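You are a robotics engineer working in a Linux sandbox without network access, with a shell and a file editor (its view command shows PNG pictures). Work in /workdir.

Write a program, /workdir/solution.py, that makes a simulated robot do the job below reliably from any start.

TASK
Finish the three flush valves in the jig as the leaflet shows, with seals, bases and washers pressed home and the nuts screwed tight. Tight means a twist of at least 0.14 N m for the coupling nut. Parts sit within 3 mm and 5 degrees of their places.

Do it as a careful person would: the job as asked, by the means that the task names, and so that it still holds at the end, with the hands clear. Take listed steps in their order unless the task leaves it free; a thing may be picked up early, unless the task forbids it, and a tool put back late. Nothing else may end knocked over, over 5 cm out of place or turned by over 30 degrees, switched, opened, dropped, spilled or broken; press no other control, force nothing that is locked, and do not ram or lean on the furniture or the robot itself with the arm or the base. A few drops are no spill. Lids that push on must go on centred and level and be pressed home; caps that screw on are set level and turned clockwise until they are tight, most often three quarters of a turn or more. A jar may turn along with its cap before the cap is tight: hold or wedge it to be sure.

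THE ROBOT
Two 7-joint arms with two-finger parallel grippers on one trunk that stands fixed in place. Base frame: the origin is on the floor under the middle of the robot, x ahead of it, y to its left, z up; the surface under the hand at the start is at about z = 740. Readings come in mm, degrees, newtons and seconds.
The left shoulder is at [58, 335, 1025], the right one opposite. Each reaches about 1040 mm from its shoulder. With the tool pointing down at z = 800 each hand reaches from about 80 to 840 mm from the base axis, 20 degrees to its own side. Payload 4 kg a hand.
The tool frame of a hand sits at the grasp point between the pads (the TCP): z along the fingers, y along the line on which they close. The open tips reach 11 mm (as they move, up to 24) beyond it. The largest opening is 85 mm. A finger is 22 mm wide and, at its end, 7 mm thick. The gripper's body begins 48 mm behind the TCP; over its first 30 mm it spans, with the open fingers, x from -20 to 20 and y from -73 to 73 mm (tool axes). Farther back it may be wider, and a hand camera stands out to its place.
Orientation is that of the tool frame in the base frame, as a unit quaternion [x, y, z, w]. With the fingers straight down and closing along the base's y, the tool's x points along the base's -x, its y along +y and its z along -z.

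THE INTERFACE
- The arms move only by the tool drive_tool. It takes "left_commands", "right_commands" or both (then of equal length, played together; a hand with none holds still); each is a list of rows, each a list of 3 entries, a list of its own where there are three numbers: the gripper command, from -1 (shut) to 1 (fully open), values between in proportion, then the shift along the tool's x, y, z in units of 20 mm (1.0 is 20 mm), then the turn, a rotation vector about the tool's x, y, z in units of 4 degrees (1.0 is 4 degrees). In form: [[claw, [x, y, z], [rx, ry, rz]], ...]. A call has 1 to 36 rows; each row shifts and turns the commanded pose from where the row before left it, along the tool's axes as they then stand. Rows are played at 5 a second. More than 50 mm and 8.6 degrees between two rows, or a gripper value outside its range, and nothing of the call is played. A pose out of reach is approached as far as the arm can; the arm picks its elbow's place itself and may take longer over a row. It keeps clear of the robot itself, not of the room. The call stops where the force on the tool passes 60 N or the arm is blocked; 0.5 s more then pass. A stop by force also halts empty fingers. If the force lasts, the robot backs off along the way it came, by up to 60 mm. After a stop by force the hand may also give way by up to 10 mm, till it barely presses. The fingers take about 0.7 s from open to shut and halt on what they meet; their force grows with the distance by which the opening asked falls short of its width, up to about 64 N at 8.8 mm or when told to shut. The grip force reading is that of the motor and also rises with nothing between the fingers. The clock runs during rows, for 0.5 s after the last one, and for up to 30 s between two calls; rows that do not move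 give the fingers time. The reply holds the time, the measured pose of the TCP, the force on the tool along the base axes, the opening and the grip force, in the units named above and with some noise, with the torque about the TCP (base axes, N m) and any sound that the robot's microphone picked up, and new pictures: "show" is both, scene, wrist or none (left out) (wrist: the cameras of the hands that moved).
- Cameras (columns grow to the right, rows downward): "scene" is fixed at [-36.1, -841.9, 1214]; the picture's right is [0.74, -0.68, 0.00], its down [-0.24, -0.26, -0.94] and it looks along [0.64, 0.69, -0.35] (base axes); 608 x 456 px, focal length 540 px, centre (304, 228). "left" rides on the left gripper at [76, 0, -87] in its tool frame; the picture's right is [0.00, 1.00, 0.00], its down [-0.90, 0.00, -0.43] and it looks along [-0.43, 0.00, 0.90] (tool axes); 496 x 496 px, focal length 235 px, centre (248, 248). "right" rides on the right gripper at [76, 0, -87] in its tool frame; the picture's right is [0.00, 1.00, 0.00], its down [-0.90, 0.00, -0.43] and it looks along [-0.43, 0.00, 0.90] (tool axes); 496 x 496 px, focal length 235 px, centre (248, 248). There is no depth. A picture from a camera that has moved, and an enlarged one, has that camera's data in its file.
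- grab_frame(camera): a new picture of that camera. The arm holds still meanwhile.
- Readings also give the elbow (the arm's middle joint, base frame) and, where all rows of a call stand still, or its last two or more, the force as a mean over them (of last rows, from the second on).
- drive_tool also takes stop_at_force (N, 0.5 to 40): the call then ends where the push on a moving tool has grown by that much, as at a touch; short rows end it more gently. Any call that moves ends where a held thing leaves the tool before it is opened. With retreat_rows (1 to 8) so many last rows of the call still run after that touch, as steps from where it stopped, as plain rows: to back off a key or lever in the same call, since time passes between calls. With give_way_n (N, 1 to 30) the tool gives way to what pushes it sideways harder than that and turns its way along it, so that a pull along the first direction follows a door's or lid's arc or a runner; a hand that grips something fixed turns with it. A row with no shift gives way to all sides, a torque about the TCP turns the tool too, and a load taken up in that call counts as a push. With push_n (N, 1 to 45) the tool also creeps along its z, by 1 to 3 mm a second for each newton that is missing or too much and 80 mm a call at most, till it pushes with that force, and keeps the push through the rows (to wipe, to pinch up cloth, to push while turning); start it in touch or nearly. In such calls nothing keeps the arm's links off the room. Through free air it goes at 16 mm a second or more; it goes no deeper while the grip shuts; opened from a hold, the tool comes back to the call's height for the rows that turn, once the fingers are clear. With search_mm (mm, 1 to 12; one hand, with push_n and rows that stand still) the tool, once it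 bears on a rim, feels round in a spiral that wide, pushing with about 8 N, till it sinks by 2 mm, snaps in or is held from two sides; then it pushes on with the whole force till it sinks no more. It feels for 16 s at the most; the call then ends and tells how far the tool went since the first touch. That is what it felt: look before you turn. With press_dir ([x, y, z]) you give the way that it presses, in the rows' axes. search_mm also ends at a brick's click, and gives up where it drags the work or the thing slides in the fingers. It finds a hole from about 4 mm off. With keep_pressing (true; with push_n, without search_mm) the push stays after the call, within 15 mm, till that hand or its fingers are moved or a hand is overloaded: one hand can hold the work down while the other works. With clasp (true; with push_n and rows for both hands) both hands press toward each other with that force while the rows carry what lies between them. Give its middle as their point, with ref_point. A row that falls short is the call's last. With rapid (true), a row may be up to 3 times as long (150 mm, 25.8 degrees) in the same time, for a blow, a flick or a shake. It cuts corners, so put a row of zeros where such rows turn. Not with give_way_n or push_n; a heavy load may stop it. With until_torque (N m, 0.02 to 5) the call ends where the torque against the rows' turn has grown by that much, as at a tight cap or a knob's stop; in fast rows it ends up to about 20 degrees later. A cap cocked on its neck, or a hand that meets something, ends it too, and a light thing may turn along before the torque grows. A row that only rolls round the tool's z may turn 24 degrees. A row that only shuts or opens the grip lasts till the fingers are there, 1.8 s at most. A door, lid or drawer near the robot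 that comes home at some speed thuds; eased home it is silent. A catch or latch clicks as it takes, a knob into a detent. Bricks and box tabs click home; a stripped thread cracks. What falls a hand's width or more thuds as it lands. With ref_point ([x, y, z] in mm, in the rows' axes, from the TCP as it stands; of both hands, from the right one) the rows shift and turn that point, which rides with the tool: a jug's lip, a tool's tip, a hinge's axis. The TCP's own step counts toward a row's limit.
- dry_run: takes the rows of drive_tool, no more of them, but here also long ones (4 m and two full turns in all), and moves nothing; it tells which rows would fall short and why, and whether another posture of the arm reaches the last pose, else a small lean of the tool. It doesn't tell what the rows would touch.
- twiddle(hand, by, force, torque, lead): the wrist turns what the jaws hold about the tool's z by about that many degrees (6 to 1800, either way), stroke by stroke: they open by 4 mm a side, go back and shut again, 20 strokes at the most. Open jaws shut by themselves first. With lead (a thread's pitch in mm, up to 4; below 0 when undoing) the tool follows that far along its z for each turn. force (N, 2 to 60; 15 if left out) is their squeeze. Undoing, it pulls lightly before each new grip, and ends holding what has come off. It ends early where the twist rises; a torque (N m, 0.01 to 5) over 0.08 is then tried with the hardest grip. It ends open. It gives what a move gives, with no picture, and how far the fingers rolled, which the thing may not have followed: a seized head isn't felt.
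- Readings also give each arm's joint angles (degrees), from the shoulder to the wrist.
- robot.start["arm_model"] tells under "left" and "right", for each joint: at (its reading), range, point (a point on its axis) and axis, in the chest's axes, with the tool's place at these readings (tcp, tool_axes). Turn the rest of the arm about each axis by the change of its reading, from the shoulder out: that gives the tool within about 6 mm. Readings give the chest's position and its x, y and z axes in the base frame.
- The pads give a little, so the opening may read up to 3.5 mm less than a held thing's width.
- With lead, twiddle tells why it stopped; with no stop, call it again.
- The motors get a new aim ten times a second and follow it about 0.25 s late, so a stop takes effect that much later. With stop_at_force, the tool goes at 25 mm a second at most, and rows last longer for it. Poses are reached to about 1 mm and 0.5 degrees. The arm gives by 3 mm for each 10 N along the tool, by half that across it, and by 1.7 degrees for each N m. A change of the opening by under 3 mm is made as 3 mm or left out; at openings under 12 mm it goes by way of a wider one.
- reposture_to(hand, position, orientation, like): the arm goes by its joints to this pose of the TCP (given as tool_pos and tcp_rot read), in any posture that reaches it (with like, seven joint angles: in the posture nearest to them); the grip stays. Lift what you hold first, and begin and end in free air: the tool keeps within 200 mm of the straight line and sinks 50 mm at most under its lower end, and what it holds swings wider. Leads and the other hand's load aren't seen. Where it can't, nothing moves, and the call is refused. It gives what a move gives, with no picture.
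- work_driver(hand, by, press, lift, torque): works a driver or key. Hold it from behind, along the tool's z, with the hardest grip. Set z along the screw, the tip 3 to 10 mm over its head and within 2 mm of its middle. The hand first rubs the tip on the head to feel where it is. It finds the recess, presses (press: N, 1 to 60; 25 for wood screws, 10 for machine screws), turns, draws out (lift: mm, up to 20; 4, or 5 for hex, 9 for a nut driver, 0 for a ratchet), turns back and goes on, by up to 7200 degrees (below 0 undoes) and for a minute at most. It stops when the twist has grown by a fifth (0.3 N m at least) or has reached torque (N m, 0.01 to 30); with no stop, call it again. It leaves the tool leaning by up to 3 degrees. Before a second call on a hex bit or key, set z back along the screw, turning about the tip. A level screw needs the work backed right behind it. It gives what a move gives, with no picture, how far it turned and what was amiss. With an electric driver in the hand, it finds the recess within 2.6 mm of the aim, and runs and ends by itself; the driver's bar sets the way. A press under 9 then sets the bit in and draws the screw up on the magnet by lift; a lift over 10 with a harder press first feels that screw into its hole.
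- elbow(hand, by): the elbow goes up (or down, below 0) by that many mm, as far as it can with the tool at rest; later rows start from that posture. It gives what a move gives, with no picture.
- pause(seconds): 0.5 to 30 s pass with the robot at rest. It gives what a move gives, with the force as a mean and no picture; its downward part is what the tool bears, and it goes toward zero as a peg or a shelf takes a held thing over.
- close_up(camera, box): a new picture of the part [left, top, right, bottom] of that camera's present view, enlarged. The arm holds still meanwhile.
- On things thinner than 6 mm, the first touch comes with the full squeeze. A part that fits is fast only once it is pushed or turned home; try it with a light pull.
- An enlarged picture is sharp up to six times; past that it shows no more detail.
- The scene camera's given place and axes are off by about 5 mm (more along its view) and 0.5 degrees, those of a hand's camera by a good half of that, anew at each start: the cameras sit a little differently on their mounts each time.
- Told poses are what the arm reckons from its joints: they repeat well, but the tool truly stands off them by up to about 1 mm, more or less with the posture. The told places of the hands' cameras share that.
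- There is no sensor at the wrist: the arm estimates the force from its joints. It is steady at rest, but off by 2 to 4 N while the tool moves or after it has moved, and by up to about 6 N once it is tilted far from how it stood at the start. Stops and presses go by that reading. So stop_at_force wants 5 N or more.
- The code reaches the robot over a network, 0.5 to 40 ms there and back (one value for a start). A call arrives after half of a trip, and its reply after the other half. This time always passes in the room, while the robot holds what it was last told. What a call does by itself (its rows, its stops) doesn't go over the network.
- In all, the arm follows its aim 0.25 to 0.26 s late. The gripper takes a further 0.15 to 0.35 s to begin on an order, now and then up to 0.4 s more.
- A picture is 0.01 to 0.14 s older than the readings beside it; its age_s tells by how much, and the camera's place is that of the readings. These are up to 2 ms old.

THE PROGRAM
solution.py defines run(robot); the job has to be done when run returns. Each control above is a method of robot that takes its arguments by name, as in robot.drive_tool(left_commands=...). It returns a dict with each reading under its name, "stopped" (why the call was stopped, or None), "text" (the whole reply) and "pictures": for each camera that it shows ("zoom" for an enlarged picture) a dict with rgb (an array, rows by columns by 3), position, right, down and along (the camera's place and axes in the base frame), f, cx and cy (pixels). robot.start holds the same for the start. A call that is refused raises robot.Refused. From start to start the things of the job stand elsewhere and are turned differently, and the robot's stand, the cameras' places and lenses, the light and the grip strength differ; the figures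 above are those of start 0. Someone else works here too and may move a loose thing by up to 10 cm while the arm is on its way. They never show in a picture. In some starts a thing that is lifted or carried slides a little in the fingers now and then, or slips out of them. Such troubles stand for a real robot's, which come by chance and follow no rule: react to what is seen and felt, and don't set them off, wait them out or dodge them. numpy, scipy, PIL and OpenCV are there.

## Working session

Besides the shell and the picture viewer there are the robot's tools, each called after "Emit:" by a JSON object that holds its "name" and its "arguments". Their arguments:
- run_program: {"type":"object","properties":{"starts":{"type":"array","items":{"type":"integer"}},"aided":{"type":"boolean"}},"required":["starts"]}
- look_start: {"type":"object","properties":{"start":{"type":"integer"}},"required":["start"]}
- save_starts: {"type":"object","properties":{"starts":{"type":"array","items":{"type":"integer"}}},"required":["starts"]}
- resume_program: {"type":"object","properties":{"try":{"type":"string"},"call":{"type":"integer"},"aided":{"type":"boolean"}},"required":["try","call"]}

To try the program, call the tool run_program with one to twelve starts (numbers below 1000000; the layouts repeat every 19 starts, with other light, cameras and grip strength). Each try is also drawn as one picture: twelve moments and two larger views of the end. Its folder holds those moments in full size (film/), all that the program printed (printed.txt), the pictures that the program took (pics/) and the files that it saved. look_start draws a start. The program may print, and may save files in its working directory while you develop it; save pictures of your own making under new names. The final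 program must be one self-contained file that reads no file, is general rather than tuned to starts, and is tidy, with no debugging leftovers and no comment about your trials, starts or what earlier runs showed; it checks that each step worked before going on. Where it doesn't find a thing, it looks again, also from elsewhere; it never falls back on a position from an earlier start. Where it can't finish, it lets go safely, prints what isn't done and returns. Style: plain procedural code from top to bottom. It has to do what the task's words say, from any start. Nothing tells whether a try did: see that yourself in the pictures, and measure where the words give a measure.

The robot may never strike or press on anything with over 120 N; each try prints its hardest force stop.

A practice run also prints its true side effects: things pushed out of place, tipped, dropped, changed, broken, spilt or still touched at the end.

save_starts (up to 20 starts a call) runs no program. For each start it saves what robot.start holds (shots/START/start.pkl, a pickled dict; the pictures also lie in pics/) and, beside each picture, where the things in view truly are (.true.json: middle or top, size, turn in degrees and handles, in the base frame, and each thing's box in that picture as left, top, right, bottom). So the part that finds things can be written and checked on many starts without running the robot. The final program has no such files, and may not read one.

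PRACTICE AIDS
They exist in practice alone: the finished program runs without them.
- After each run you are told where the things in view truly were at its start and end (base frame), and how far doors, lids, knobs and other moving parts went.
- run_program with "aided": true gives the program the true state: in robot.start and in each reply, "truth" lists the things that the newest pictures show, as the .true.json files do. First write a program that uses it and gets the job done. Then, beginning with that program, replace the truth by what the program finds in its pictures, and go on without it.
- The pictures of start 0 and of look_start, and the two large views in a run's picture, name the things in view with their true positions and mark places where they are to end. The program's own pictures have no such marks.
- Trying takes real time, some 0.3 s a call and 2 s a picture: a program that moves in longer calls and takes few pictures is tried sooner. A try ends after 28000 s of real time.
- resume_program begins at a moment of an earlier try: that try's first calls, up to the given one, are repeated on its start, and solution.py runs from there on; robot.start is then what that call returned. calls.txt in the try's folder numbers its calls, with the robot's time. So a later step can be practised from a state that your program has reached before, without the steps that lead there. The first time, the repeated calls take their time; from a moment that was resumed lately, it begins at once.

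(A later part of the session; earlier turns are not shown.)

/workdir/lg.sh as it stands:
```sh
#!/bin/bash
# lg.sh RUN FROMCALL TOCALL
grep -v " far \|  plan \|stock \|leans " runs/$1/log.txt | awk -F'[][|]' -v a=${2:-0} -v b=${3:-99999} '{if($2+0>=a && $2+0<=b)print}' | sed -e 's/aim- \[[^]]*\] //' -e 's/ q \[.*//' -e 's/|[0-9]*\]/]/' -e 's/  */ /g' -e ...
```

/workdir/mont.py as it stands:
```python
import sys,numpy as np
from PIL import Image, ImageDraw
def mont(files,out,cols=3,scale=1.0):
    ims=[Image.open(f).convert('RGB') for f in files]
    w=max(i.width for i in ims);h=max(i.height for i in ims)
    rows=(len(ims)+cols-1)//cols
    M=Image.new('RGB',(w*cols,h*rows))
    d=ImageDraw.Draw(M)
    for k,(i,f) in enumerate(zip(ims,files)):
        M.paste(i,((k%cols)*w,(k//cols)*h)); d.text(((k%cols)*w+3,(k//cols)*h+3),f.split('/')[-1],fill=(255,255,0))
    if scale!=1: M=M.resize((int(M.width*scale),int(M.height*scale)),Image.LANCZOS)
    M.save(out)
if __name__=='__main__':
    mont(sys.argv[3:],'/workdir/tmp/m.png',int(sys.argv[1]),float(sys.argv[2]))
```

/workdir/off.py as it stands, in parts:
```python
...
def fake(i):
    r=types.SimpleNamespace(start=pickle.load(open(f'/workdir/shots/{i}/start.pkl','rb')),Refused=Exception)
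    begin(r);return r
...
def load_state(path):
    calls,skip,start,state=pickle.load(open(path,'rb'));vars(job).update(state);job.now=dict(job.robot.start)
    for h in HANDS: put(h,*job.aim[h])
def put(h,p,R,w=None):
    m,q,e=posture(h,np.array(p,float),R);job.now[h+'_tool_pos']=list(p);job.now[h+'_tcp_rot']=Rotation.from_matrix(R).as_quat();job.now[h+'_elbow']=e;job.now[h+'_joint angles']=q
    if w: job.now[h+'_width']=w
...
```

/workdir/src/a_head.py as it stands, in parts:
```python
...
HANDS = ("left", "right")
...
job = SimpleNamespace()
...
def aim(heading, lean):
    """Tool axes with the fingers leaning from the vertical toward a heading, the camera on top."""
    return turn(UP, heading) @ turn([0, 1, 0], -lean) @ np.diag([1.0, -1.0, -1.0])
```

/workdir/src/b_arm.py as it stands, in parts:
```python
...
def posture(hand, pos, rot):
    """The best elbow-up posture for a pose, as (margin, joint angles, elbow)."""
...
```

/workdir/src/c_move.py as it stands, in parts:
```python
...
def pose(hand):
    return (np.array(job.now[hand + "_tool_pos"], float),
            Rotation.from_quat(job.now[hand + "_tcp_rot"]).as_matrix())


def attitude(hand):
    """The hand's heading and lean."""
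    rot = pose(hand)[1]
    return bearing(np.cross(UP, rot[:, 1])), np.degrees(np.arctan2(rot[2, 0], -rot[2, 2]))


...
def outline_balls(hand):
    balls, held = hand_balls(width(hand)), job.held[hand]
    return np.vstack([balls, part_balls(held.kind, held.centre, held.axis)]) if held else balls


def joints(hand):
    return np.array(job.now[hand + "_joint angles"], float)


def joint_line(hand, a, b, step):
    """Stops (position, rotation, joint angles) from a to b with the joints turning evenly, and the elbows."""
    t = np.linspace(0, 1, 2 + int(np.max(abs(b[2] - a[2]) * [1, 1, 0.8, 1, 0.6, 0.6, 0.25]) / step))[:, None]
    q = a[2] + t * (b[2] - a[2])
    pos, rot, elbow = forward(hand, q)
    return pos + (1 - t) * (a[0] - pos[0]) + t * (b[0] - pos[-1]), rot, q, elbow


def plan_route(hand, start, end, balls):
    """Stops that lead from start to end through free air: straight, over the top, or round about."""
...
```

Emit:
{"name": "run_program", "arguments": {"starts": [1,2,3,4,5,7,8,10,11,12,14,15], "aided": true}}

```text
start 1: the program ran to its end; ended at 1455 s after 779 calls; force stops 0; side effects: none; picture: runs/036_start1/film.png
truly, at the start (base frame, mm): unsealed flush valve middle [449.0, 485.0, 776.0], turned -91.0 degrees; unsealed flush valve middle [461.0, 374.0, 776.0], turned -88.0 degrees; unsealed flush valve middle [473.0, 263.0, 776.0], turned -85.0 degrees; orange seal middle [279.0, -176.0, 761.0], turned -83.0 degrees; valve base middle [634.0, 9.0, 782.0], turned -26.0 degrees; rubber washer middle [369.0, -166.0, 759.0], turned -83.0 degrees; coupling nut middle [289.0, -40.0, 750.0], turned 162.0 degrees; orange seal middle [292.0, -284.0, 761.0], turned -83.0 degrees; valve base middle [682.0, -338.0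, 782.0], turned 102.0 degrees; rubber washer middle [381.0, -273.0, 759.0], turned -83.0 degrees; coupling nut middle [579.0, -310.0, 750.0], turned -123.0 degrees; orange seal middle [304.0, -391.0, 761.0], turned -83.0 degrees; valve base middle [694.0, -191.0, 782.0], turned 158.0 degrees; rubber washer middle [394.0, -381.0, 759.0], turned -83.0 degrees; coupling nut middle [498.0, -433.0, 750.0], turned -76.0 degrees; unsealed valve stem middle [461.0, 262.0, 775.0], slid to -0.0 (shut 0.0, open -32.0)
truly, at the end (base frame, mm): unsealed flush valve middle [500.0, 135.0, 910.0], turned -178.0 degrees; unsealed flush valve middle [499.0, 30.0, 910.0], turned -179.0 degrees; unsealed flush valve middle [500.0, -75.0, 909.0], turned 177.0 degrees; valve base middle [500.0, 134.0, 1003.0], turned -104.0 degrees; rubber washer middle [500.0, 134.0, 999.0], turned 5.0 degrees; coupling nut middle [500.0, -75.0, 1042.0], turned 155.0 degrees; valve base middle [500.0, -75.0, 1003.0], turned 101.0 degrees; rubber washer middle [500.0, 29.0, 999.0], turned -171.0 degrees; coupling nut middle [501.0, 29.0, 1043.0], turned -104.0 degrees; valve base middle [500.0, 29.0, 1003.0], turned 161.0 degrees; rubber washer middle [500.0, -75.0, 999.0], turned -146.0 degrees; coupling nut middle [501.0, 133.0, 1043.0], turned -67.0 degrees; unsealed valve stem middle [499.0, 135.0, 897.0], slid to -0.4 (shut 0.0, open -32.0); seal board middle [337.0, -278.0, 752.0], turned -83.0 degrees; unsealed valve stem middle [500.0, -75.0, 896.0], slid to -0.4 (shut 0.0, open -32.0)
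truly, parts that move: unsealed valve stem slides from 0 (shut) to -32 (open) mm: -0 at the start, -32 to -0 on the way, -0.4 at the end
steps done 18 real 1803 s

start 2: the program ran to its end; ended at 1428 s after 795 calls; force stops 0; side effects: none; picture: runs/036_start2/film.png
truly, at the start (base frame, mm): unsealed flush valve middle [549.0, 485.0, 776.0], turned -91.0 degrees; unsealed flush valve middle [561.0, 374.0, 776.0], turned -88.0 degrees; unsealed flush valve middle [573.0, 263.0, 776.0], turned -85.0 degrees; orange seal middle [397.0, -168.0, 761.0], turned -92.0 degrees; valve base middle [799.0, -305.0, 782.0], turned 17.0 degrees; rubber washer middle [486.0, -172.0, 759.0], turned -92.0 degrees; coupling nut middle [464.0, -61.0, 750.0], turned -73.0 degrees; orange seal middle [392.0, -276.0, 761.0], turned -92.0 degrees; valve base middle [861.0, -89.0, 782.0], turned -179.0 degrees; rubber washer middle [482.0, -280.0, 759.0], turned -92.0 degrees; coupling nut middle [587.0, -240.0, 750.0], turned 35.0 degrees; orange seal middle [388.0, -384.0, 761.0], turned -92.0 degrees; valve base middle [693.0, -483.0, 782.0], turned 68.0 degrees; rubber washer middle [477.0, -388.0, 759.0], turned -92.0 degrees; coupling nut middle [530.0, -527.0, 750.0], turned 65.0 degrees; seal board middle [437.0, -278.0, 752.0], turned -92.0 degrees
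truly, at the end (base frame, mm): unsealed flush valve middle [600.0, 135.0, 909.0], turned -179.0 degrees; unsealed flush valve middle [600.0, 30.0, 909.0], turned 179.0 degrees; unsealed flush valve middle [600.0, -75.0, 909.0], turned -180.0 degrees; valve base middle [600.0, 30.0, 1003.0], turned 17.0 degrees; coupling nut middle [601.0, -76.0, 1042.0], turned -56.0 degrees; valve base middle [601.0, 135.0, 1003.0], turned 177.0 degrees; rubber washer middle [600.0, 30.0, 999.0], turned -151.0 degrees; valve base middle [601.0, -76.0, 1003.0], turned 68.0 degrees; rubber washer middle [600.0, -76.0, 999.0], turned -145.0 degrees; seal board middle [438.0, -278.0, 752.0], turned -93.0 degrees; unsealed valve stem middle [600.0, 135.0, 897.0], slid to -0.3 (shut 0.0, open -32.0); leaflet middle [779.0, 480.0, 873.0], turned -91.0 degrees
truly, parts that move: unsealed valve stem slides from 0 (shut) to -32 (open) mm: -0 at the start, -32 to 0.3 on the way, -0.3 at the end
steps done 18 real 1738 s

start 3: the program ran to its end; ended at 1505 s after 817 calls; force stops 0; side effects: none; picture: runs/036_start3/film.png
truly, at the start (base frame, mm): unsealed flush valve middle [449.0, 485.0, 776.0], turned -91.0 degrees; unsealed flush valve middle [461.0, 374.0, 776.0], turned -88.0 degrees; unsealed flush valve middle [473.0, 263.0, 776.0], turned -85.0 degrees; orange seal middle [296.0, -160.0, 761.0], turned -93.0 degrees; valve base middle [620.0, -61.0, 782.0], turned 29.0 degrees; rubber washer middle [386.0, -165.0, 759.0], turned -93.0 degrees; coupling nut middle [324.0, -16.0, 750.0], turned 51.0 degrees; orange seal middle [291.0, -268.0, 761.0], turned -93.0 degrees; valve base middle [620.0, -222.0, 782.0], turned 22.0 degrees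; rubber washer middle [381.0, -272.0, 759.0], turned -93.0 degrees; coupling nut middle [509.0, -203.0, 750.0], turned 75.0 degrees; orange seal middle [285.0, -376.0, 761.0], turned -93.0 degrees; valve base middle [662.0, -362.0, 782.0], turned -34.0 degrees; rubber washer middle [375.0, -380.0, 759.0], turned -93.0 degrees; coupling nut middle [535.0, -400.0, 750.0], turned 104.0 degrees; seal board middle [336.0, -270.0, 752.0], turned -93.0 degrees
truly, at the end (base frame, mm): unsealed flush valve middle [500.0, 135.0, 909.0], turned -178.0 degrees; unsealed flush valve middle [500.0, 30.0, 909.0], turned -179.0 degrees; unsealed flush valve middle [500.0, -75.0, 909.0], turned 178.0 degrees; valve base middle [500.0, 134.0, 1003.0], turned -81.0 degrees; rubber washer middle [500.0, 134.0, 999.0], turned -172.0 degrees; coupling nut middle [500.0, 134.0, 1042.0], turned 123.0 degrees; unsealed valve stem middle [500.0, 135.0, 896.0], slid to -0.4 (shut 0.0, open -32.0); seal board middle [336.0, -270.0, 752.0], turned -93.0 degrees; unsealed valve stem middle [500.0, -75.0, 896.0], slid to -0.3 (shut 0.0, open -32.0); leaflet middle [761.0, 428.0, 873.0], turned -97.0 degrees
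truly, parts that move: unsealed valve stem slides from 0 (shut) to -32 (open) mm: -0 at the start, -32 to 0.1 on the way, -0.3 at the end
Trouble: the washer does not go onto the middle valve
steps done 18 real 1818 s

start 4: the program ran to its end; ended at 477 s after 274 calls; force stops 0; side effects: vj base1 is still touched; picture: runs/036_start4/film.png
truly, at the start (base frame, mm): unsealed flush valve middle [549.0, 535.0, 776.0], turned -91.0 degrees; unsealed flush valve middle [561.0, 424.0, 776.0], turned -88.0 degrees; unsealed flush valve middle [573.0, 313.0, 776.0], turned -85.0 degrees; orange seal middle [374.0, -183.0, 761.0], turned -88.0 degrees; valve base middle [814.0, 46.0, 782.0], turned -87.0 degrees; rubber washer middle [464.0, -180.0, 759.0], turned -88.0 degrees; coupling nut middle [472.0, -74.0, 750.0], turned -34.0 degrees; orange seal middle [378.0, -291.0, 761.0], turned -88.0 degrees; valve base middle [689.0, -178.0, 782.0], turned -104.0 degrees; rubber washer middle [468.0, -288.0, 759.0], turned -88.0 degrees; coupling nut middle [562.0, -300.0, 750.0], turned -66.0 degrees; orange seal middle [382.0, -399.0, 761.0], turned -88.0 degrees; valve base middle [528.0, -498.0, 782.0], turned 88.0 degrees; rubber washer middle [472.0, -396.0, 759.0], turned -88.0 degrees; coupling nut middle [686.0, -359.0, 750.0], turned -137.0 degrees; seal board middle [423.0, -289.0, 752.0], turned -88.0 degrees
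truly, at the end (base frame, mm): unsealed flush valve middle [600.0, 185.0, 909.0], turned -179.0 degrees; unsealed flush valve middle [600.0, 80.0, 909.0], turned 180.0 degrees; unsealed flush valve middle [600.0, -25.0, 909.0], turned -180.0 degrees; orange seal middle [600.0, 185.0, 987.0], turned -3.0 degrees; valve base middle [538.0, 153.0, 1053.0], turned -92.0 degrees; rubber washer middle [464.0, -180.0, 759.0], turned -88.0 degrees; coupling nut middle [472.0, -74.0, 750.0], turned -34.0 degrees; orange seal middle [601.0, 79.0, 987.0], turned 177.0 degrees; valve base middle [689.0, -178.0, 782.0], turned -104.0 degrees; rubber washer middle [468.0, -288.0, 759.0], turned -88.0 degrees; coupling nut middle [562.0, -300.0, 750.0], turned -66.0 degrees; orange seal middle [601.0, -26.0, 987.0], turned -144.0 degrees; valve base middle [528.0, -498.0, 782.0], turned 88.0 degrees; rubber washer middle [472.0, -396.0, 759.0], turned -88.0 degrees; coupling nut middle [686.0, -359.0, 750.0], turned -137.0 degrees; unsealed valve stem middle [599.0, 185.0, 896.0], slid to -0.4 (shut 0.0, open -32.0)
truly, parts that move: unsealed valve stem slides from 0 (shut) to -32 (open) mm: -0 at the start, -32 to 0.2 on the way, -0.4 at the end
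Trouble: the base cannot be made out in the right hand
Trouble: the base cannot be made out in the right hand
Trouble: the base cannot be made out in the right hand
Trouble: the base cannot be made out in the right hand
Trouble: the base cannot be made out in the right hand
CRASH Trouble('giving up') attempt
steps done 6 real 622 s

start 5: the program ran to its end; ended at 1453 s after 785 calls; force stops 0; side effects: none; picture: runs/036_start5/film.png
truly, at the start (base frame, mm): unsealed flush valve middle [449.0, 485.0, 776.0], turned -91.0 degrees; unsealed flush valve middle [461.0, 374.0, 776.0], turned -88.0 degrees; unsealed flush valve middle [473.0, 263.0, 776.0], turned -85.0 degrees; orange seal middle [348.0, -258.0, 761.0], turned -102.0 degrees; valve base middle [700.0, -365.0, 782.0], turned -56.0 degrees; rubber washer middle [436.0, -278.0, 759.0], turned -102.0 degrees; coupling nut middle [378.0, -98.0, 750.0], turned -163.0 degrees; orange seal middle [324.0, -364.0, 761.0], turned -102.0 degrees; valve base middle [687.0, -12.0, 782.0], turned -60.0 degrees; rubber washer middle [412.0, -383.0, 759.0], turned -102.0 degrees; coupling nut middle [700.0, -220.0, 750.0], turned -22.0 degrees; orange seal middle [301.0, -469.0, 761.0], turned -102.0 degrees; valve base middle [624.0, -548.0, 782.0], turned -39.0 degrees; rubber washer middle [389.0, -489.0, 759.0], turned -102.0 degrees; coupling nut middle [591.0, -310.0, 750.0], turned 20.0 degrees; seal board middle [368.0, -374.0, 752.0], turned -102.0 degrees
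truly, at the end (base frame, mm): unsealed flush valve middle [500.0, 135.0, 909.0], turned -178.0 degrees; unsealed flush valve middle [500.0, 30.0, 909.0], turned -180.0 degrees; unsealed flush valve middle [500.0, -75.0, 909.0], turned 178.0 degrees; valve base middle [500.0, 29.0, 1003.0], turned -57.0 degrees; rubber washer middle [501.0, 134.0, 999.0], turned -165.0 degrees; coupling nut middle [501.0, -75.0, 1042.0], turned -94.0 degrees; valve base middle [501.0, 134.0, 1003.0], turned -53.0 degrees; rubber washer middle [500.0, 29.0, 999.0], turned -151.0 degrees; coupling nut middle [501.0, 29.0, 1042.0], turned 2.0 degrees; valve base middle [501.0, -75.0, 1003.0], turned -38.0 degrees; rubber washer middle [501.0, -75.0, 999.0], turned -145.0 degrees; coupling nut middle [502.0, 134.0, 1042.0], turned 45.0 degrees; seal board middle [369.0, -373.0, 752.0], turned -102.0 degrees; unsealed valve stem middle [500.0, 135.0, 897.0], slid to -0.3 (shut 0.0, open -32.0); unsealed valve stem middle [500.0, -75.0, 897.0], slid to -0.3 (shut 0.0, open -32.0); leaflet middle [786.0, 455.0, 873.0], turned -98.0 degrees
truly, parts that move: unsealed valve stem slides from 0 (shut) to -32 (open) mm: -0 at the start, -32 to -0 on the way, -0.3 at the end
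steps done 18 real 1744 s

start 7: the program ran to its end; ended at 1484 s after 818 calls; force stops 0; side effects: none; picture: runs/036_start7/film.png
truly, at the start (base frame, mm): unsealed flush valve middle [499.0, 435.0, 776.0], turned -91.0 degrees; unsealed flush valve middle [511.0, 324.0, 776.0], turned -88.0 degrees; unsealed flush valve middle [523.0, 213.0, 776.0], turned -85.0 degrees; orange seal middle [358.0, -233.0, 761.0], turned -90.0 degrees; valve base middle [711.0, -163.0, 782.0], turned -8.0 degrees; rubber washer middle [448.0, -233.0, 759.0], turned -90.0 degrees; coupling nut middle [534.0, -399.0, 750.0], turned 87.0 degrees; orange seal middle [358.0, -341.0, 761.0], turned -90.0 degrees; valve base middle [759.0, -292.0, 782.0], turned 55.0 degrees; rubber washer middle [448.0, -341.0, 759.0], turned -90.0 degrees; coupling nut middle [396.0, -108.0, 750.0], turned 18.0 degrees; orange seal middle [357.0, -449.0, 761.0], turned -90.0 degrees; valve base middle [689.0, -436.0, 782.0], turned 165.0 degrees; rubber washer middle [447.0, -449.0, 759.0], turned -90.0 degrees; coupling nut middle [544.0, -522.0, 750.0], turned -58.0 degrees; seal board middle [403.0, -341.0, 752.0], turned -90.0 degrees
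truly, at the end (base frame, mm): unsealed flush valve middle [550.0, 85.0, 910.0], turned -178.0 degrees; unsealed flush valve middle [550.0, -20.0, 909.0], turned -179.0 degrees; unsealed flush valve middle [549.0, -125.0, 910.0], turned 180.0 degrees; valve base middle [551.0, 85.0, 1003.0], turned -7.0 degrees; rubber washer middle [551.0, 85.0, 999.0], turned -144.0 degrees; coupling nut middle [550.0, -19.0, 1042.0], turned 108.0 degrees; valve base middle [550.0, -19.0, 1003.0], turned 57.0 degrees; rubber washer middle [550.0, -19.0, 999.0], turned -141.0 degrees; coupling nut middle [551.0, -126.0, 1043.0], turned 78.0 degrees; valve base middle [550.0, -125.0, 1003.0], turned 156.0 degrees; rubber washer middle [550.0, -125.0, 999.0], turned -156.0 degrees; coupling nut middle [552.0, 84.0, 1042.0], turned -36.0 degrees; seal board middle [403.0, -341.0, 752.0], turned -90.0 degrees; unsealed valve stem middle [549.0, -125.0, 897.0], slid to -0.4 (shut 0.0, open -32.0); unsealed valve stem middle [549.0, 85.0, 897.0], slid to -0.3 (shut 0.0, open -32.0)
truly, parts that move: unsealed valve stem slides from 0 (shut) to -32 (open) mm: -0 at the start, -32 to -0 on the way, -0.3 at the end
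steps done 18 real 1803 s

start 8: the program ran to its end; ended at 1222 s after 703 calls; force stops 0; side effects: vj nut3 is still touched; picture: runs/036_start8/film.png
truly, at the start (base frame, mm): unsealed flush valve middle [549.0, 435.0, 776.0], turned -91.0 degrees; unsealed flush valve middle [561.0, 324.0, 776.0], turned -88.0 degrees; unsealed flush valve middle [573.0, 213.0, 776.0], turned -85.0 degrees; orange seal middle [380.0, -160.0, 761.0], turned -86.0 degrees; valve base middle [775.0, -181.0, 782.0], turned 157.0 degrees; rubber washer middle [470.0, -153.0, 759.0], turned -86.0 degrees; orange seal middle [388.0, -268.0, 761.0], turned -86.0 degrees; valve base middle [727.0, -312.0, 782.0], turned -15.0 degrees; rubber washer middle [478.0, -261.0, 759.0], turned -86.0 degrees; coupling nut middle [629.0, -260.0, 750.0], turned 163.0 degrees; orange seal middle [396.0, -376.0, 761.0], turned -86.0 degrees; valve base middle [768.0, -438.0, 782.0], turned -86.0 degrees; rubber washer middle [486.0, -369.0, 759.0], turned -86.0 degrees; coupling nut middle [776.0, -578.0, 750.0], turned -153.0 degrees; seal board middle [433.0, -265.0, 752.0], turned -86.0 degrees; unsealed valve stem middle [561.0, 212.0, 775.0], slid to -0.0 (shut 0.0, open -32.0)
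truly, at the end (base frame, mm): unsealed flush valve middle [600.0, 85.0, 909.0], turned 180.0 degrees; unsealed flush valve middle [600.0, -20.0, 909.0], turned 180.0 degrees; unsealed flush valve middle [600.0, -125.0, 909.0], turned 180.0 degrees; valve base middle [600.0, -20.0, 1003.0], turned -21.0 degrees; coupling nut middle [600.0, -125.0, 1042.0], turned 177.0 degrees; valve base middle [600.0, -125.0, 1003.0], turned -87.0 degrees; rubber washer middle [600.0, -125.0, 999.0], turned -147.0 degrees; coupling nut middle [595.0, -577.0, 1132.0], turned -169.0 degrees; unsealed valve stem middle [599.0, 85.0, 896.0], slid to -0.4 (shut 0.0, open -32.0)
truly, parts that move: unsealed valve stem slides from 0 (shut) to -32 (open) mm: -0 at the start, -32 to 0.1 on the way, -0.4 at the end
Trouble: the right arm cannot go where it has to
Trouble: the right arm cannot go where it has to
Trouble: the right arm cannot go where it has to
Trouble: the right arm cannot go where it has to
Trouble: the right arm cannot go where it has to
CRASH Trouble('giving up') attempt
steps done 16 real 1499 s

start 10: the program ran to its end; ended at 1565 s after 852 calls; force stops 0; side effects: none; picture: runs/036_start10/film.png
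truly, at the start (base frame, mm): unsealed flush valve middle [449.0, 485.0, 776.0], turned -91.0 degrees; unsealed flush valve middle [461.0, 374.0, 776.0], turned -88.0 degrees; unsealed flush valve middle [473.0, 263.0, 776.0], turned -85.0 degrees; orange seal middle [296.0, -207.0, 761.0], turned -92.0 degrees; valve base middle [687.0, -24.0, 782.0], turned -68.0 degrees; rubber washer middle [386.0, -211.0, 759.0], turned -92.0 degrees; coupling nut middle [382.0, -21.0, 750.0], turned 62.0 degrees; orange seal middle [292.0, -315.0, 761.0], turned -92.0 degrees; valve base middle [526.0, -255.0, 782.0], turned -79.0 degrees; rubber washer middle [382.0, -319.0, 759.0], turned -92.0 degrees; coupling nut middle [781.0, -362.0, 750.0], turned 53.0 degrees; orange seal middle [288.0, -423.0, 761.0], turned -92.0 degrees; valve base middle [547.0, -432.0, 782.0], turned -65.0 degrees; rubber washer middle [378.0, -426.0, 759.0], turned -92.0 degrees; coupling nut middle [626.0, -188.0, 750.0], turned -113.0 degrees; unsealed valve stem middle [461.0, 262.0, 775.0], slid to -0.0 (shut 0.0, open -32.0)
truly, at the end (base frame, mm): unsealed flush valve middle [500.0, 135.0, 909.0], turned -176.0 degrees; unsealed flush valve middle [500.0, 30.0, 909.0], turned -177.0 degrees; unsealed flush valve middle [500.0, -75.0, 909.0], turned 180.0 degrees; valve base middle [501.0, 134.0, 1003.0], turned -62.0 degrees; rubber washer middle [501.0, 135.0, 999.0], turned -168.0 degrees; coupling nut middle [501.0, -75.0, 1042.0], turned 99.0 degrees; valve base middle [500.0, 30.0, 1003.0], turned -82.0 degrees; rubber washer middle [500.0, 30.0, 999.0], turned -166.0 degrees; coupling nut middle [502.0, 134.0, 1042.0], turned 78.0 degrees; valve base middle [500.0, -75.0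, 1003.0], turned -66.0 degrees; rubber washer middle [500.0, -75.0, 999.0], turned -148.0 degrees; coupling nut middle [500.0, 30.0, 1042.0], turned -89.0 degrees; unsealed valve stem middle [500.0, 135.0, 897.0], slid to -0.3 (shut 0.0, open -32.0); seal board middle [337.0, -317.0, 752.0], turned -92.0 degrees; unsealed valve stem middle [500.0, -75.0, 896.0], slid to -0.3 (shut 0.0, open -32.0)
truly, parts that move: unsealed valve stem slides from 0 (shut) to -32 (open) mm: -0 at the start, -32 to 0.1 on the way, -0.3 at the end
Trouble: the base is not where it was seen
Trouble: the washer cannot be made out in the right hand
Trouble: the washer cannot be made out in the right hand
steps done 18 real 1820 s

start 11: the program ran to its end; ended at 1457 s after 801 calls; force stops 0; side effects: none; picture: runs/036_start11/film.png
truly, at the start (base frame, mm): unsealed flush valve middle [499.0, 385.0, 776.0], turned -91.0 degrees; unsealed flush valve middle [511.0, 274.0, 776.0], turned -88.0 degrees; unsealed flush valve middle [523.0, 163.0, 776.0], turned -85.0 degrees; orange seal middle [344.0, -349.0, 761.0], turned -87.0 degrees; valve base middle [745.0, -212.0, 782.0], turned 14.0 degrees; rubber washer middle [434.0, -345.0, 759.0], turned -87.0 degrees; coupling nut middle [424.0, -10.0, 750.0], turned 156.0 degrees; orange seal middle [349.0, -456.0, 761.0], turned -87.0 degrees; valve base middle [672.0, -435.0, 782.0], turned -57.0 degrees; rubber washer middle [439.0, -452.0, 759.0], turned -87.0 degrees; coupling nut middle [538.0, -368.0, 750.0], turned -105.0 degrees; orange seal middle [354.0, -564.0, 761.0], turned -87.0 degrees; valve base middle [669.0, -598.0, 782.0], turned -93.0 degrees; rubber washer middle [444.0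, -560.0, 759.0], turned -87.0 degrees; coupling nut middle [539.0, -550.0, 750.0], turned -76.0 degrees; unsealed valve stem middle [511.0, 162.0, 775.0], slid to -0.0 (shut 0.0, open -32.0)
truly, at the end (base frame, mm): unsealed flush valve middle [549.0, 35.0, 910.0], turned -177.0 degrees; unsealed flush valve middle [550.0, -70.0, 909.0], turned 180.0 degrees; unsealed flush valve middle [550.0, -175.0, 909.0], turned 180.0 degrees; valve base middle [550.0, 34.0, 1003.0], turned 16.0 degrees; rubber washer middle [550.0, 34.0, 999.0], turned -144.0 degrees; coupling nut middle [550.0, -176.0, 1042.0], turned 175.0 degrees; valve base middle [550.0, -70.0, 1003.0], turned -55.0 degrees; rubber washer middle [550.0, -70.0, 999.0], turned -145.0 degrees; coupling nut middle [550.0, -70.0, 1042.0], turned -89.0 degrees; valve base middle [550.0, -176.0, 1003.0], turned -91.0 degrees; rubber washer middle [550.0, -176.0, 999.0], turned -142.0 degrees; coupling nut middle [551.0, 34.0, 1043.0], turned -52.0 degrees; unsealed valve stem middle [550.0, -175.0, 896.0], slid to -0.3 (shut 0.0, open -32.0); seal board middle [394.0, -454.0, 752.0], turned -87.0 degrees; unsealed valve stem middle [550.0, -70.0, 896.0], slid to -0.4 (shut 0.0, open -32.0)
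truly, parts that move: unsealed valve stem slides from 0 (shut) to -32 (open) mm: -0 at the start, -32 to -0 on the way, -0.4 at the end
Trouble: the base is not where it was seen
steps done 18 real 1763 s

start 12: the program ran to its end; ended at 1477 s after 812 calls; force stops 0; side effects: none; picture: runs/036_start12/film.png
truly, at the start (base frame, mm): unsealed flush valve middle [449.0, 435.0, 776.0], turned -91.0 degrees; unsealed flush valve middle [461.0, 324.0, 776.0], turned -88.0 degrees; unsealed flush valve middle [473.0, 213.0, 776.0], turned -85.0 degrees; orange seal middle [292.0, -246.0, 761.0], turned -87.0 degrees; valve base middle [373.0, -50.0, 782.0], turned -180.0 degrees; rubber washer middle [382.0, -241.0, 759.0], turned -87.0 degrees; coupling nut middle [327.0, -607.0, 750.0], turned 22.0 degrees; orange seal middle [299.0, -354.0, 761.0], turned -87.0 degrees; valve base middle [698.0, -83.0, 782.0], turned 51.0 degrees; rubber washer middle [389.0, -349.0, 759.0], turned -87.0 degrees; coupling nut middle [562.0, -347.0, 750.0], turned -88.0 degrees; orange seal middle [305.0, -462.0, 761.0], turned -87.0 degrees; valve base middle [688.0, -219.0, 782.0], turned -128.0 degrees; rubber washer middle [395.0, -457.0, 759.0], turned -87.0 degrees; coupling nut middle [591.0, -438.0, 750.0], turned 57.0 degrees; seal board middle [344.0, -352.0, 752.0], turned -87.0 degrees
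truly, at the end (base frame, mm): unsealed flush valve middle [500.0, 85.0, 910.0], turned -179.0 degrees; unsealed flush valve middle [500.0, -20.0, 909.0], turned 180.0 degrees; unsealed flush valve middle [499.0, -125.0, 910.0], turned 179.0 degrees; valve base middle [501.0, 85.0, 1003.0], turned -149.0 degrees; rubber washer middle [501.0, 85.0, 999.0], turned -175.0 degrees; coupling nut middle [501.0, 85.0, 1042.0], turned 29.0 degrees; valve base middle [501.0, -20.0, 1003.0], turned 42.0 degrees; rubber washer middle [501.0, -20.0, 999.0], turned -160.0 degrees; coupling nut middle [500.0, -126.0, 1043.0], turned -70.0 degrees; valve base middle [500.0, -126.0, 1003.0], turned -126.0 degrees; rubber washer middle [500.0, -126.0, 999.0], turned -144.0 degrees; coupling nut middle [501.0, -20.0, 1042.0], turned 68.0 degrees; seal board middle [344.0, -351.0, 752.0], turned -87.0 degrees; unsealed valve stem middle [499.0, -125.0, 896.0], slid to -0.4 (shut 0.0, open -32.0); unsealed valve stem middle [499.0, 85.0, 897.0], slid to -0.3 (shut 0.0, open -32.0)
truly, parts that move: unsealed valve stem slides from 0 (shut) to -32 (open) mm: -0 at the start, -32 to -0 on the way, -0.3 at the end
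Trouble: the base is not where it was seen
Trouble: the washer does not go onto the left valve
steps done 18 real 1804 s

start 14: the program ran to its end; ended at 1513 s after 801 calls; force stops 0; side effects: none; picture: runs/036_start14/film.png
truly, at the start (base frame, mm): unsealed flush valve middle [449.0, 385.0, 776.0], turned -91.0 degrees; unsealed flush valve middle [461.0, 274.0, 776.0], turned -88.0 degrees; unsealed flush valve middle [473.0, 163.0, 776.0], turned -85.0 degrees; orange seal middle [302.0, -329.0, 761.0], turned -93.0 degrees; valve base middle [325.0, -153.0, 782.0], turned 0.0 degrees; rubber washer middle [392.0, -334.0, 759.0], turned -93.0 degrees; coupling nut middle [346.0, -32.0, 750.0], turned -65.0 degrees; orange seal middle [296.0, -437.0, 761.0], turned -93.0 degrees; valve base middle [557.0, -490.0, 782.0], turned -172.0 degrees; rubber washer middle [386.0, -442.0, 759.0], turned -93.0 degrees; coupling nut middle [518.0, -332.0, 750.0], turned -58.0 degrees; orange seal middle [290.0, -545.0, 761.0], turned -93.0 degrees; valve base middle [799.0, -480.0, 782.0], turned -103.0 degrees; rubber washer middle [380.0, -550.0, 759.0], turned -93.0 degrees; coupling nut middle [533.0, -637.0, 750.0], turned -174.0 degrees; seal board middle [341.0, -440.0, 752.0], turned -93.0 degrees
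truly, at the end (base frame, mm): unsealed flush valve middle [500.0, 35.0, 909.0], turned -179.0 degrees; unsealed flush valve middle [500.0, -70.0, 909.0], turned 179.0 degrees; unsealed flush valve middle [500.0, -175.0, 909.0], turned -179.0 degrees; valve base middle [500.0, 34.0, 1003.0], turned 81.0 degrees; rubber washer middle [500.0, -70.0, 999.0], turned -176.0 degrees; coupling nut middle [500.0, -174.0, 1042.0], turned -16.0 degrees; valve base middle [500.0, -70.0, 1003.0], turned -179.0 degrees; rubber washer middle [500.0, 34.0, 999.0], turned -144.0 degrees; coupling nut middle [500.0, -70.0, 1042.0], turned -69.0 degrees; valve base middle [500.0, -175.0, 1003.0], turned -102.0 degrees; rubber washer middle [500.0, -175.0, 999.0], turned -144.0 degrees; coupling nut middle [499.0, 34.0, 1042.0], turned -150.0 degrees; unsealed valve stem middle [500.0, -175.0, 896.0], slid to -0.4 (shut 0.0, open -32.0); seal board middle [341.0, -440.0, 752.0], turned -93.0 degrees; unsealed valve stem middle [500.0, -70.0, 896.0], slid to -0.4 (shut 0.0, open -32.0); leaflet middle [767.0, 318.0, 873.0], turned -80.0 degrees
truly, parts that move: unsealed valve stem slides from 0 (shut) to -32 (open) mm: -0 at the start, -32 to 0.1 on the way, -0.4 at the end
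Trouble: the washer is no longer in the right hand
steps done 18 real 1841 s

start 15: the program ran to its end; ended at 1448 s after 835 calls; force stops 0; side effects: none; picture: runs/036_start15/film.png
truly, at the start (base frame, mm): unsealed flush valve middle [599.0, 485.0, 776.0], turned -91.0 degrees; unsealed flush valve middle [611.0, 374.0, 776.0], turned -88.0 degrees; unsealed flush valve middle [623.0, 263.0, 776.0], turned -85.0 degrees; orange seal middle [445.0, -188.0, 761.0], turned -88.0 degrees; valve base middle [815.0, -34.0, 782.0], turned -149.0 degrees; rubber washer middle [535.0, -185.0, 759.0], turned -88.0 degrees; coupling nut middle [636.0, -222.0, 750.0], turned 10.0 degrees; orange seal middle [450.0, -296.0, 761.0], turned -88.0 degrees; valve base middle [649.0, -338.0, 782.0], turned 13.0 degrees; rubber washer middle [540.0, -293.0, 759.0], turned -88.0 degrees; coupling nut middle [946.0, -437.0, 750.0], turned 42.0 degrees; orange seal middle [454.0, -404.0, 761.0], turned -88.0 degrees; valve base middle [467.0, -536.0, 782.0], turned 88.0 degrees; rubber washer middle [544.0, -401.0, 759.0], turned -88.0 degrees; coupling nut middle [672.0, -447.0, 750.0], turned -65.0 degrees; seal board middle [495.0, -295.0, 752.0], turned -88.0 degrees
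truly, at the end (base frame, mm): unsealed flush valve middle [649.0, 135.0, 910.0], turned -178.0 degrees; unsealed flush valve middle [649.0, 30.0, 910.0], turned -180.0 degrees; unsealed flush valve middle [650.0, -75.0, 909.0], turned 179.0 degrees; valve base middle [649.0, 135.0, 1003.0], turned -170.0 degrees; rubber washer middle [649.0, 135.0, 999.0], turned -149.0 degrees; coupling nut middle [650.0, -75.0, 1042.0], turned 11.0 degrees; valve base middle [650.0, 30.0, 1003.0], turned 12.0 degrees; rubber washer middle [650.0, 30.0, 999.0], turned -148.0 degrees; coupling nut middle [649.0, 135.0, 1043.0], turned 71.0 degrees; valve base middle [650.0, -75.0, 1003.0], turned 72.0 degrees; rubber washer middle [650.0, -75.0, 999.0], turned -163.0 degrees; coupling nut middle [651.0, 30.0, 1043.0], turned -44.0 degrees; seal board middle [495.0, -294.0, 752.0], turned -88.0 degrees; unsealed valve stem middle [648.0, 135.0, 896.0], slid to -0.6 (shut 0.0, open -32.0)
truly, parts that move: unsealed valve stem slides from 0 (shut) to -32 (open) mm: -0 at the start, -32 to 0.1 on the way, -0.6 at the end
steps done 18 real 1784 s
```

```bash
cd /workdir; grep -h "=====" runs/036_start1/log.txt | tail -1; ./lg.sh 036_start4 240 262 190 | head -24; echo; ./lg.sh 036_start8 685 703 330 | head -16
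```

```text
[750|1397] ===== straighten left valve real 1765 cpu 102
[241] press True r [596.6 -27.9 998.] hd 25 ln 26 F [-0.7, 0.2, 2.7] w 56.80 ff 46.20
[242] grip 75 r [596.4 -28.8 995.3] hd 25 ln 25 F [-1.2, 1.2, 1.5] w 75.60 ff 0.20
[245] fit seal [601.6 -27.3 985.3] moved [1.1 0.3 0.3] axis [1.6 -0.9] share 0.97 o42 TRUTH err [0.7 -1.3 0.] tilt 1 yaw -144.0
[245] ===== fit_push left valve base real 569 cpu 55
[246] grip 70 r [596.6 -30.2 1043.8] hd 25 ln 25 F [-1.1, 0.9, 0.4] w 70.30 ff 0.10
[247] travel r [713.7 9.9 996.8] hd 20 ln 30 F [-3.0, 1.8, 1.1] w 70.30 ff 0.00
[250] travel r [811.1 42.7 851.7] hd 30 ln 30 F [-1.5, -0.8, 0.5] w 70.30 ff 0.10
[252] fit base [814.1 44.2 739.6] moved [0.6 0.2 -0.4] axis [0. 0.1] share 0.90 o43 TRUTH err [0.1 -1.8 -0.9] tilt 0 yaw -87.0
[256] grip 0 r [811.3 41.9 807.] hd 30 ln 30 F [-1.6, 1.0, 1.4] w 46.50 ff 46.70
[260] travel r [533.7 151.1 1078.3] hd 25 ln 30 F [0.1, 0.8, 0.6] w 46.50 ff 46.80
[262] fit base [536.4 150.4 1016.5] moved [-0.6 -2.6 6.1] axis [2.4 2.9] share 0.37 o44 TRUTH err [0.2 -0.5 4.9] tilt 0 yaw -92.0
[262] fit base [536.4 150.4 1016.5] moved [-0.6 -2.6 6.1] axis [2.4 2.9] share 0.37 o45 TRUTH err [0.2 -0.5 4.9] tilt 0 yaw -92.0
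[262] TROUBLE the base cannot be made out in the right hand
[262] ===== fit_push left valve base real 597 cpu 61

[685] travel l [429.5 439.7 1100.] hd 0 ln 18 F [2.6, 0.0, 0.3] w 44.80 ff 0.10
[687] travel r [685. -611.7 947.4] hd 20 ln 30 F [1.3, 0.6, 0.2] w 78.10 ff 0.20
[690] travel r [772.9 -579.4 808.4] hd 20 ln 25 F [1.4, 1.0, 0.3] w 78.10 ff 0.00
[692] fit nut [776.8 -578.2 739.5] moved [-0.1 0. -0.5] axis [0. -0.] share 0.96 o104 TRUTH err [0.8 -0.3 -0.5] tilt 0 yaw -153.0
[695] grip 0 r [773. -580. 763.5] hd 20 ln 25 F [-0.8, 1.1, 1.4] w 57.60 ff 55.20
[698] REFUSED reposture_to it found no way there; nothing moved
[698] TROUBLE the right arm cannot go where it has to
[698] ===== fit_nut left valve real 1498 cpu 95
[698] REFUSED reposture_to it found no way there; nothing moved
[698] TROUBLE the right arm cannot go where it has to
[698] ===== fit_nut left valve real 1498 cpu 95
[698] REFUSED reposture_to it found no way there; nothing moved
[698] TROUBLE the right arm cannot go where it has to
[698] ===== fit_nut left valve real 1499 cpu 95
[698] REFUSED reposture_to it found no way there; nothing moved
[698] TROUBLE the right arm cannot go where it has to
```

```bash
cd /workdir && python3 mont.py 3 0.8 runs/036_start4/o043*.jpg runs/036_start4/o044*.jpg runs/036_start1/o044*.jpg; grep "^\[69[5-8]|" runs/036_start8/log.txt | head -4 | cut -c1-200; tail -4 runs/036_start8/calls.txt; grep -h "fit base" runs/036*/log.txt | awk '{for(i=1;i<=NF;i++) if($i=="share") print $(i+1)}' | sort -n | head -30 | tr '\n' ' '
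```

```text
[695|1216] grip 0 r [ 773.  -580.   763.5] hd 20 ln 25 aim- [ 0.1  0.4 -0.2] F [-0.8, 1.1, 1.4] w 57.60 ff 55.20 q [-30, 66, -11, 52, -11, 44, 54]
[698|1222] REFUSED reposture_to it found no way there; nothing moved
[698|1222] TROUBLE the right arm cannot go where it has to
[698|1222] ===== fit_nut left valve real 1498 cpu 95
695 1216.2 s drive_tool
696 1217.3 s drive_tool
697 1218.8 s drive_tool
698 1221.8 s reposture_to
0.02 0.02 0.03 0.35 0.35 0.36 0.36 0.37 0.37 0.37 0.37 0.40 0.40 0.72 0.72 0.72 0.73 0.74 0.75 0.75 0.76 0.76 0.76 0.76 0.76 0.77 0.78 0.78 0.78 0.78 
```

View /workdir/tmp/m.png

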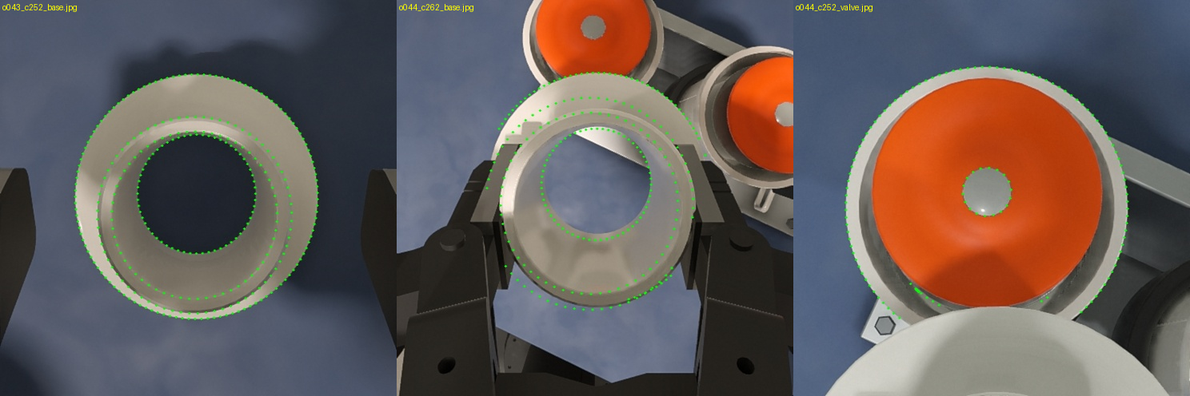

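```bash
cd /workdir && ls runs/036_start8/state_6* ; cat > t1.py <<'E'
exec(open('off.py').read()); fake(8)
load_state('runs/036_start8/state_698.pkl')
for h in HANDS: print(job.aim[h][0],attitude(h),joints(h))
h='right';pos,rot=np.array([430,-440,1100.]),aim(0,18)
m,q,_=posture(h,pos,rot)
route=plan_route(h,(*pose(h),joints(h)),(pos,rot,q),outline_balls(h))
for r in route: print(r[0],r[2])
put(h,[773,-580,873.5],aim(20,25))
route=plan_route(h,(*pose(h),joints(h)),(pos,rot,q),outline_balls(h))
for a,b in zip(route,route[1:]):
    for at,ax,like,_ in list(zip(*joint_line(h,a,b,55)))[1:]: print('>',at,like)
print(job.arm[h].range)
E
python3 t1.py; grep -h "REFUSED" runs/0[23]*/log.txt | cut -c1-100 | sort | uniq -c | head
```

```text
runs/036_start8/state_663.pkl
runs/036_start8/state_680.pkl
runs/036_start8/state_698.pkl
[ 429.8  440.  1100. ] (np.float64(0.018121194919630258), np.float64(18.189627858387418)) [-127.1    6.8 -114.   101.7    2.2   63.4   13.2]
[ 587.8 -581.4 1143.8] (np.float64(7.862906459244395), np.float64(40.50265203453576)) [-58.5  23.6 -20.5  74.8 -32.6  66.3  52.6]
[ 587.8 -581.4 1143.8] [-58.5  23.6 -20.5  74.8 -32.6  66.3  52.6]
[ 430. -440. 1100.] [-129.4    6.8 -114.4  101.7    1.5   63.8   15.4]
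> [ 588.4 -578.6 1142.5] [-80.3  32.6 -63.   75.5  -4.1  59.7  33.1]
> [ 430. -440. 1100.] [-129.4    6.8 -114.4  101.7    1.5   63.8   15.4]
[[-175.  175.]
 [-126.  126.]
 [-175.  175.]
 [   2.  145.]
 [-175.  175.]
 [-117.  117.]
 [-175.  175.]]
      5 [698|1222] REFUSED reposture_to it found no way there; nothing moved
```

```bash
cd /workdir && for s in 10 11 12; do n=$(grep "TROUBLE the base is not" runs/036_start$s/log.txt | head -1 | sed 's/^\[\([0-9]*\).*/\1/'); echo "== $s"; awk -F'[][|]' -v a=$((n-8)) -v b=$((n+8)) '{if($2+0>=a && $2+0<=b)print}' runs/036_start$s/log.txt | grep "stock\|fit base\|TROUBLE\|travel" | sed -e 's/aim- .*//' -e 's/  */ /g' -e 's/ [nw](.*//' | cut -c1-170; done
```

```text
== 10
[317|572] travel r [ 453.4 -465. 948.4] hd 20 ln 30 
[319|573] stock b(544,-432)
[321|578] travel r [ 541.4 -433.1 852.3] hd 20 ln 25 
[323|580] fit base [ 540.9 -428.6 739.4] moved [-3. 3.6 -0.6] axis [0. 0.] share 0.02 o54 TRUTH err [ 4.9 -81.6 -1.1] tilt 0 yaw -65.0
[323|580] TROUBLE the base is not where it was seen
[325|584] travel r [ 452.4 -465.7 948.4] hd 20 ln 30 
[327|585] stock b(534,-347)
[329|594] travel r [ 531.5 -348.7 852.7] hd 20 ln 25 
[331|595] fit base [ 534.5 -347.1 739.6] moved [ 0.9 0.3 -0.4] axis [-0.2 0.1] share 0.85 o55 TRUTH err [-1.6 -0.1 -0.9] tilt 0 yaw -65.0
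== 11
[267|496] fit base [550.2 34.8 961.1] moved [-0.4 0. -0.2] axis [0.4 0.2] share 0.90 o47 TRUTH err [ 0.5 -0.1 -0.4] tilt 0 yaw 19.0
[270|504] travel r [ 579.6 -469.4 948.2] hd 20 ln 30 
[272|505] stock b(672,-435) b(669,-598)
[273|510] travel r [ 669.8 -436. 852. ] hd 20 ln 25 
[275|510] fit base [ 676.7 -429.9 739.4] moved [ 4.9 5.6 -0.6] axis [0. 0.] share 0.02 o48 TRUTH err [ 9.7 -62.9 -1.1] tilt 0 yaw -56.0
[275|510] TROUBLE the base is not where it was seen
[276|514] travel r [ 580.7 -469.1 949.3] hd 20 ln 30 
[278|515] stock b(667,-368) b(669,-598)
[279|521] travel r [ 665.5 -368.3 852. ] hd 20 ln 25 
[281|522] fit base [ 667.8 -367.3 739.5] moved [ 0.3 0.3 -0.5] axis [0. 0.1] share 0.93 o49 TRUTH err [ 0.8 -0.3 -1. ] tilt 0 yaw -56.0
== 12
[304|550] fit base [499.7 -20.4 961. ] moved [-0.2 0.8 -0.5] axis [ 0.6 -0. ] share 0.81 o53 TRUTH err [ 0.1 -0.4 -0.5] tilt 1 yaw 56.0
[306|555] travel r [ 596.7 -252.5 948.3] hd 20 ln 30 
[308|556] stock b(688,-220)
[309|560] travel r [ 685.1 -219.8 852.5] hd 20 ln 25 
[311|561] fit base [ 680.3 -220.6 740.6] moved [-7.5 -0.9 0.6] axis [0. 0.] share 0.03 o54 TRUTH err [55.4 67.5 0.1] tilt 0 yaw -128.0
[311|561] TROUBLE the base is not where it was seen
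[312|564] travel r [ 596. -253.3 948.7] hd 20 ln 30 
[314|564] stock b(625,-288)
[315|568] travel r [ 623.2 -288.9 851.4] hd 20 ln 25 
[317|569] fit base [ 625.7 -288.1 739.5] moved [ 0.3 0. -0.5] axis [-0.1 -0.1] share 0.85 o55 TRUTH err [ 0.6 -0.1 -1. ] tilt 0 yaw -128.0
```

```bash
cd /workdir && for s in 10 14 3 12; do for n in $(grep "TROUBLE the washer" runs/036_start$s/log.txt | sed 's/^\[\([0-9]*\).*/\1/'); do echo "== $s"; ./lg.sh 036_start$s $((n-12)) $((n)) 170 | grep -v "fit base\|=====" | sed -e 's/; the commanded.*got//' -e 's/the force on the tool changed by as much as was asked/touch/' | tail -7; done; done
```

```text
== 10
[363] fit washer [384. -210.9 755.8] moved [-0. 0.9 -0.2] axis [-0. 0.] share 0.97 o61 TRUTH err [-2. 0.1 -0.2] tilt 0 yaw -92.0
[366] grip 57 r [385. -214.8 774.] hd 104 ln 25 F [-0.2, -0.8, 2.9] w 57.20 ff 0.90
[370] >> reposture_to heard: thud F 
[372] travel r [440.7 105.6 1086.7] hd 25 ln 25 F [0.1, 0.2, 2.2] w 56.80 ff 0.10
[374] fit washer [437.9 104.5 1067.5] moved [-6.6 -2.9 -1.5] axis [-7.1 -1.4] share 0.10 o62 TRUTH err [54.5 315.5 311.4] tilt 0 yaw -90.0
[374] fit washer [437.9 105.1 1063.1] moved [-6.6 -2.3 -5.9] axis [-9. -4.1] share 0.13 o63 TRUTH err [54.4 315.9 307.] tilt 0 yaw -90.0
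[374] TROUBLE the washer cannot be made out in the right hand
== 10
[385] fit washer [380.4 -318.6 755.7] moved [-0. 1. -0.3] axis [-0. 0.] share 0.98 o64 TRUTH err [-1.6 -0.6 -0.3] tilt 0 yaw -92.0
[389] grip 57 r [381.5 -322.7 773.5] hd 97 ln 25 F [-0.4, 0.6, 2.8] w 57.60 ff 1.40
[395] travel r [440.4 104.7 1086.4] hd 25 ln 26 F [0.8, 0.7, 1.0] w 57.20 ff 0.00
[397] fit washer [437.3 104.9 1070.1] moved [-6.9 -2.3 1.3] axis [-8.6 -3.3] share 0.07 o65 TRUTH err [53.8 315.7 314.1] tilt 0 yaw -90.0
[397] fit washer [436.4 104.8 1073.8] moved [-7.7 -2.4 5.] axis [15.4 6.3] share 0.15 o66 TRUTH err [54.2 316.1 317.7] tilt 0 yaw -90.0
[397] TROUBLE the washer cannot be made out in the right hand
== 14
[341] grip 78 r [386.5 -431. 964.3] hd 87 ln 30 F [1.0, -1.8, 1.0] w 78.30 ff 0.00
[341] travel r [386.5 -431. 964.3] hd 87 ln 30 F [1.0, -1.8, 1.0] w 78.30 ff 0.00
[344] travel r [392. -337.2 818.6] hd 95 ln 25 F [1.8, -0.5, 0.9] w 78.30 ff 0.10
[346] fit washer [391.8 -333.3 756.3] moved [0.1 0.6 0.3] axis [0. -0.] share 0.99 o60 TRUTH err [-0.2 0.6 0.3] tilt 0 yaw -93.0
[349] grip 57 r [391.6 -336.7 774.1] hd 95 ln 25 F [1.2, -1.9, 1.5] w 54.70 ff 1.70
[349] TROUBLE the washer is no longer in the right hand
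== 3
[406] travel r [439.9 0.5 1086.3] hd 25 ln 25 F [-1.7, -1.6, 0.4] w 57.50 ff 0.10
[408] fit washer [444.5 1.6 1062.8] moved [0.8 -2. -5.8] axis [-1.7 -3.5] share 0.93 o71 TRUTH err [-0.6 -0.6 1.8] tilt 2 yaw -170.0
[408] hold [-4.8 0.8 20.5] lean 22.0 roll 2.6
[416] TROUBLE the washer does not go onto the middle valve
== 12
[358] travel r [441.8 54.9 1086.3] hd 25 ln 25 F [1.3, 1.9, 1.2] w 56.50 ff 0.60
[360] fit washer [447.3 56.6 1066.1] moved [1.9 -0.7 -2.4] axis [0.7 -4.2] share 1.00 o62 TRUTH err [1.3 -0.6 0.1] tilt 0 yaw -170.0
[360] hold [-2.3 1.2 18.3] lean 23.9 roll 4.1
[368] TROUBLE the washer does not go onto the left valve
```

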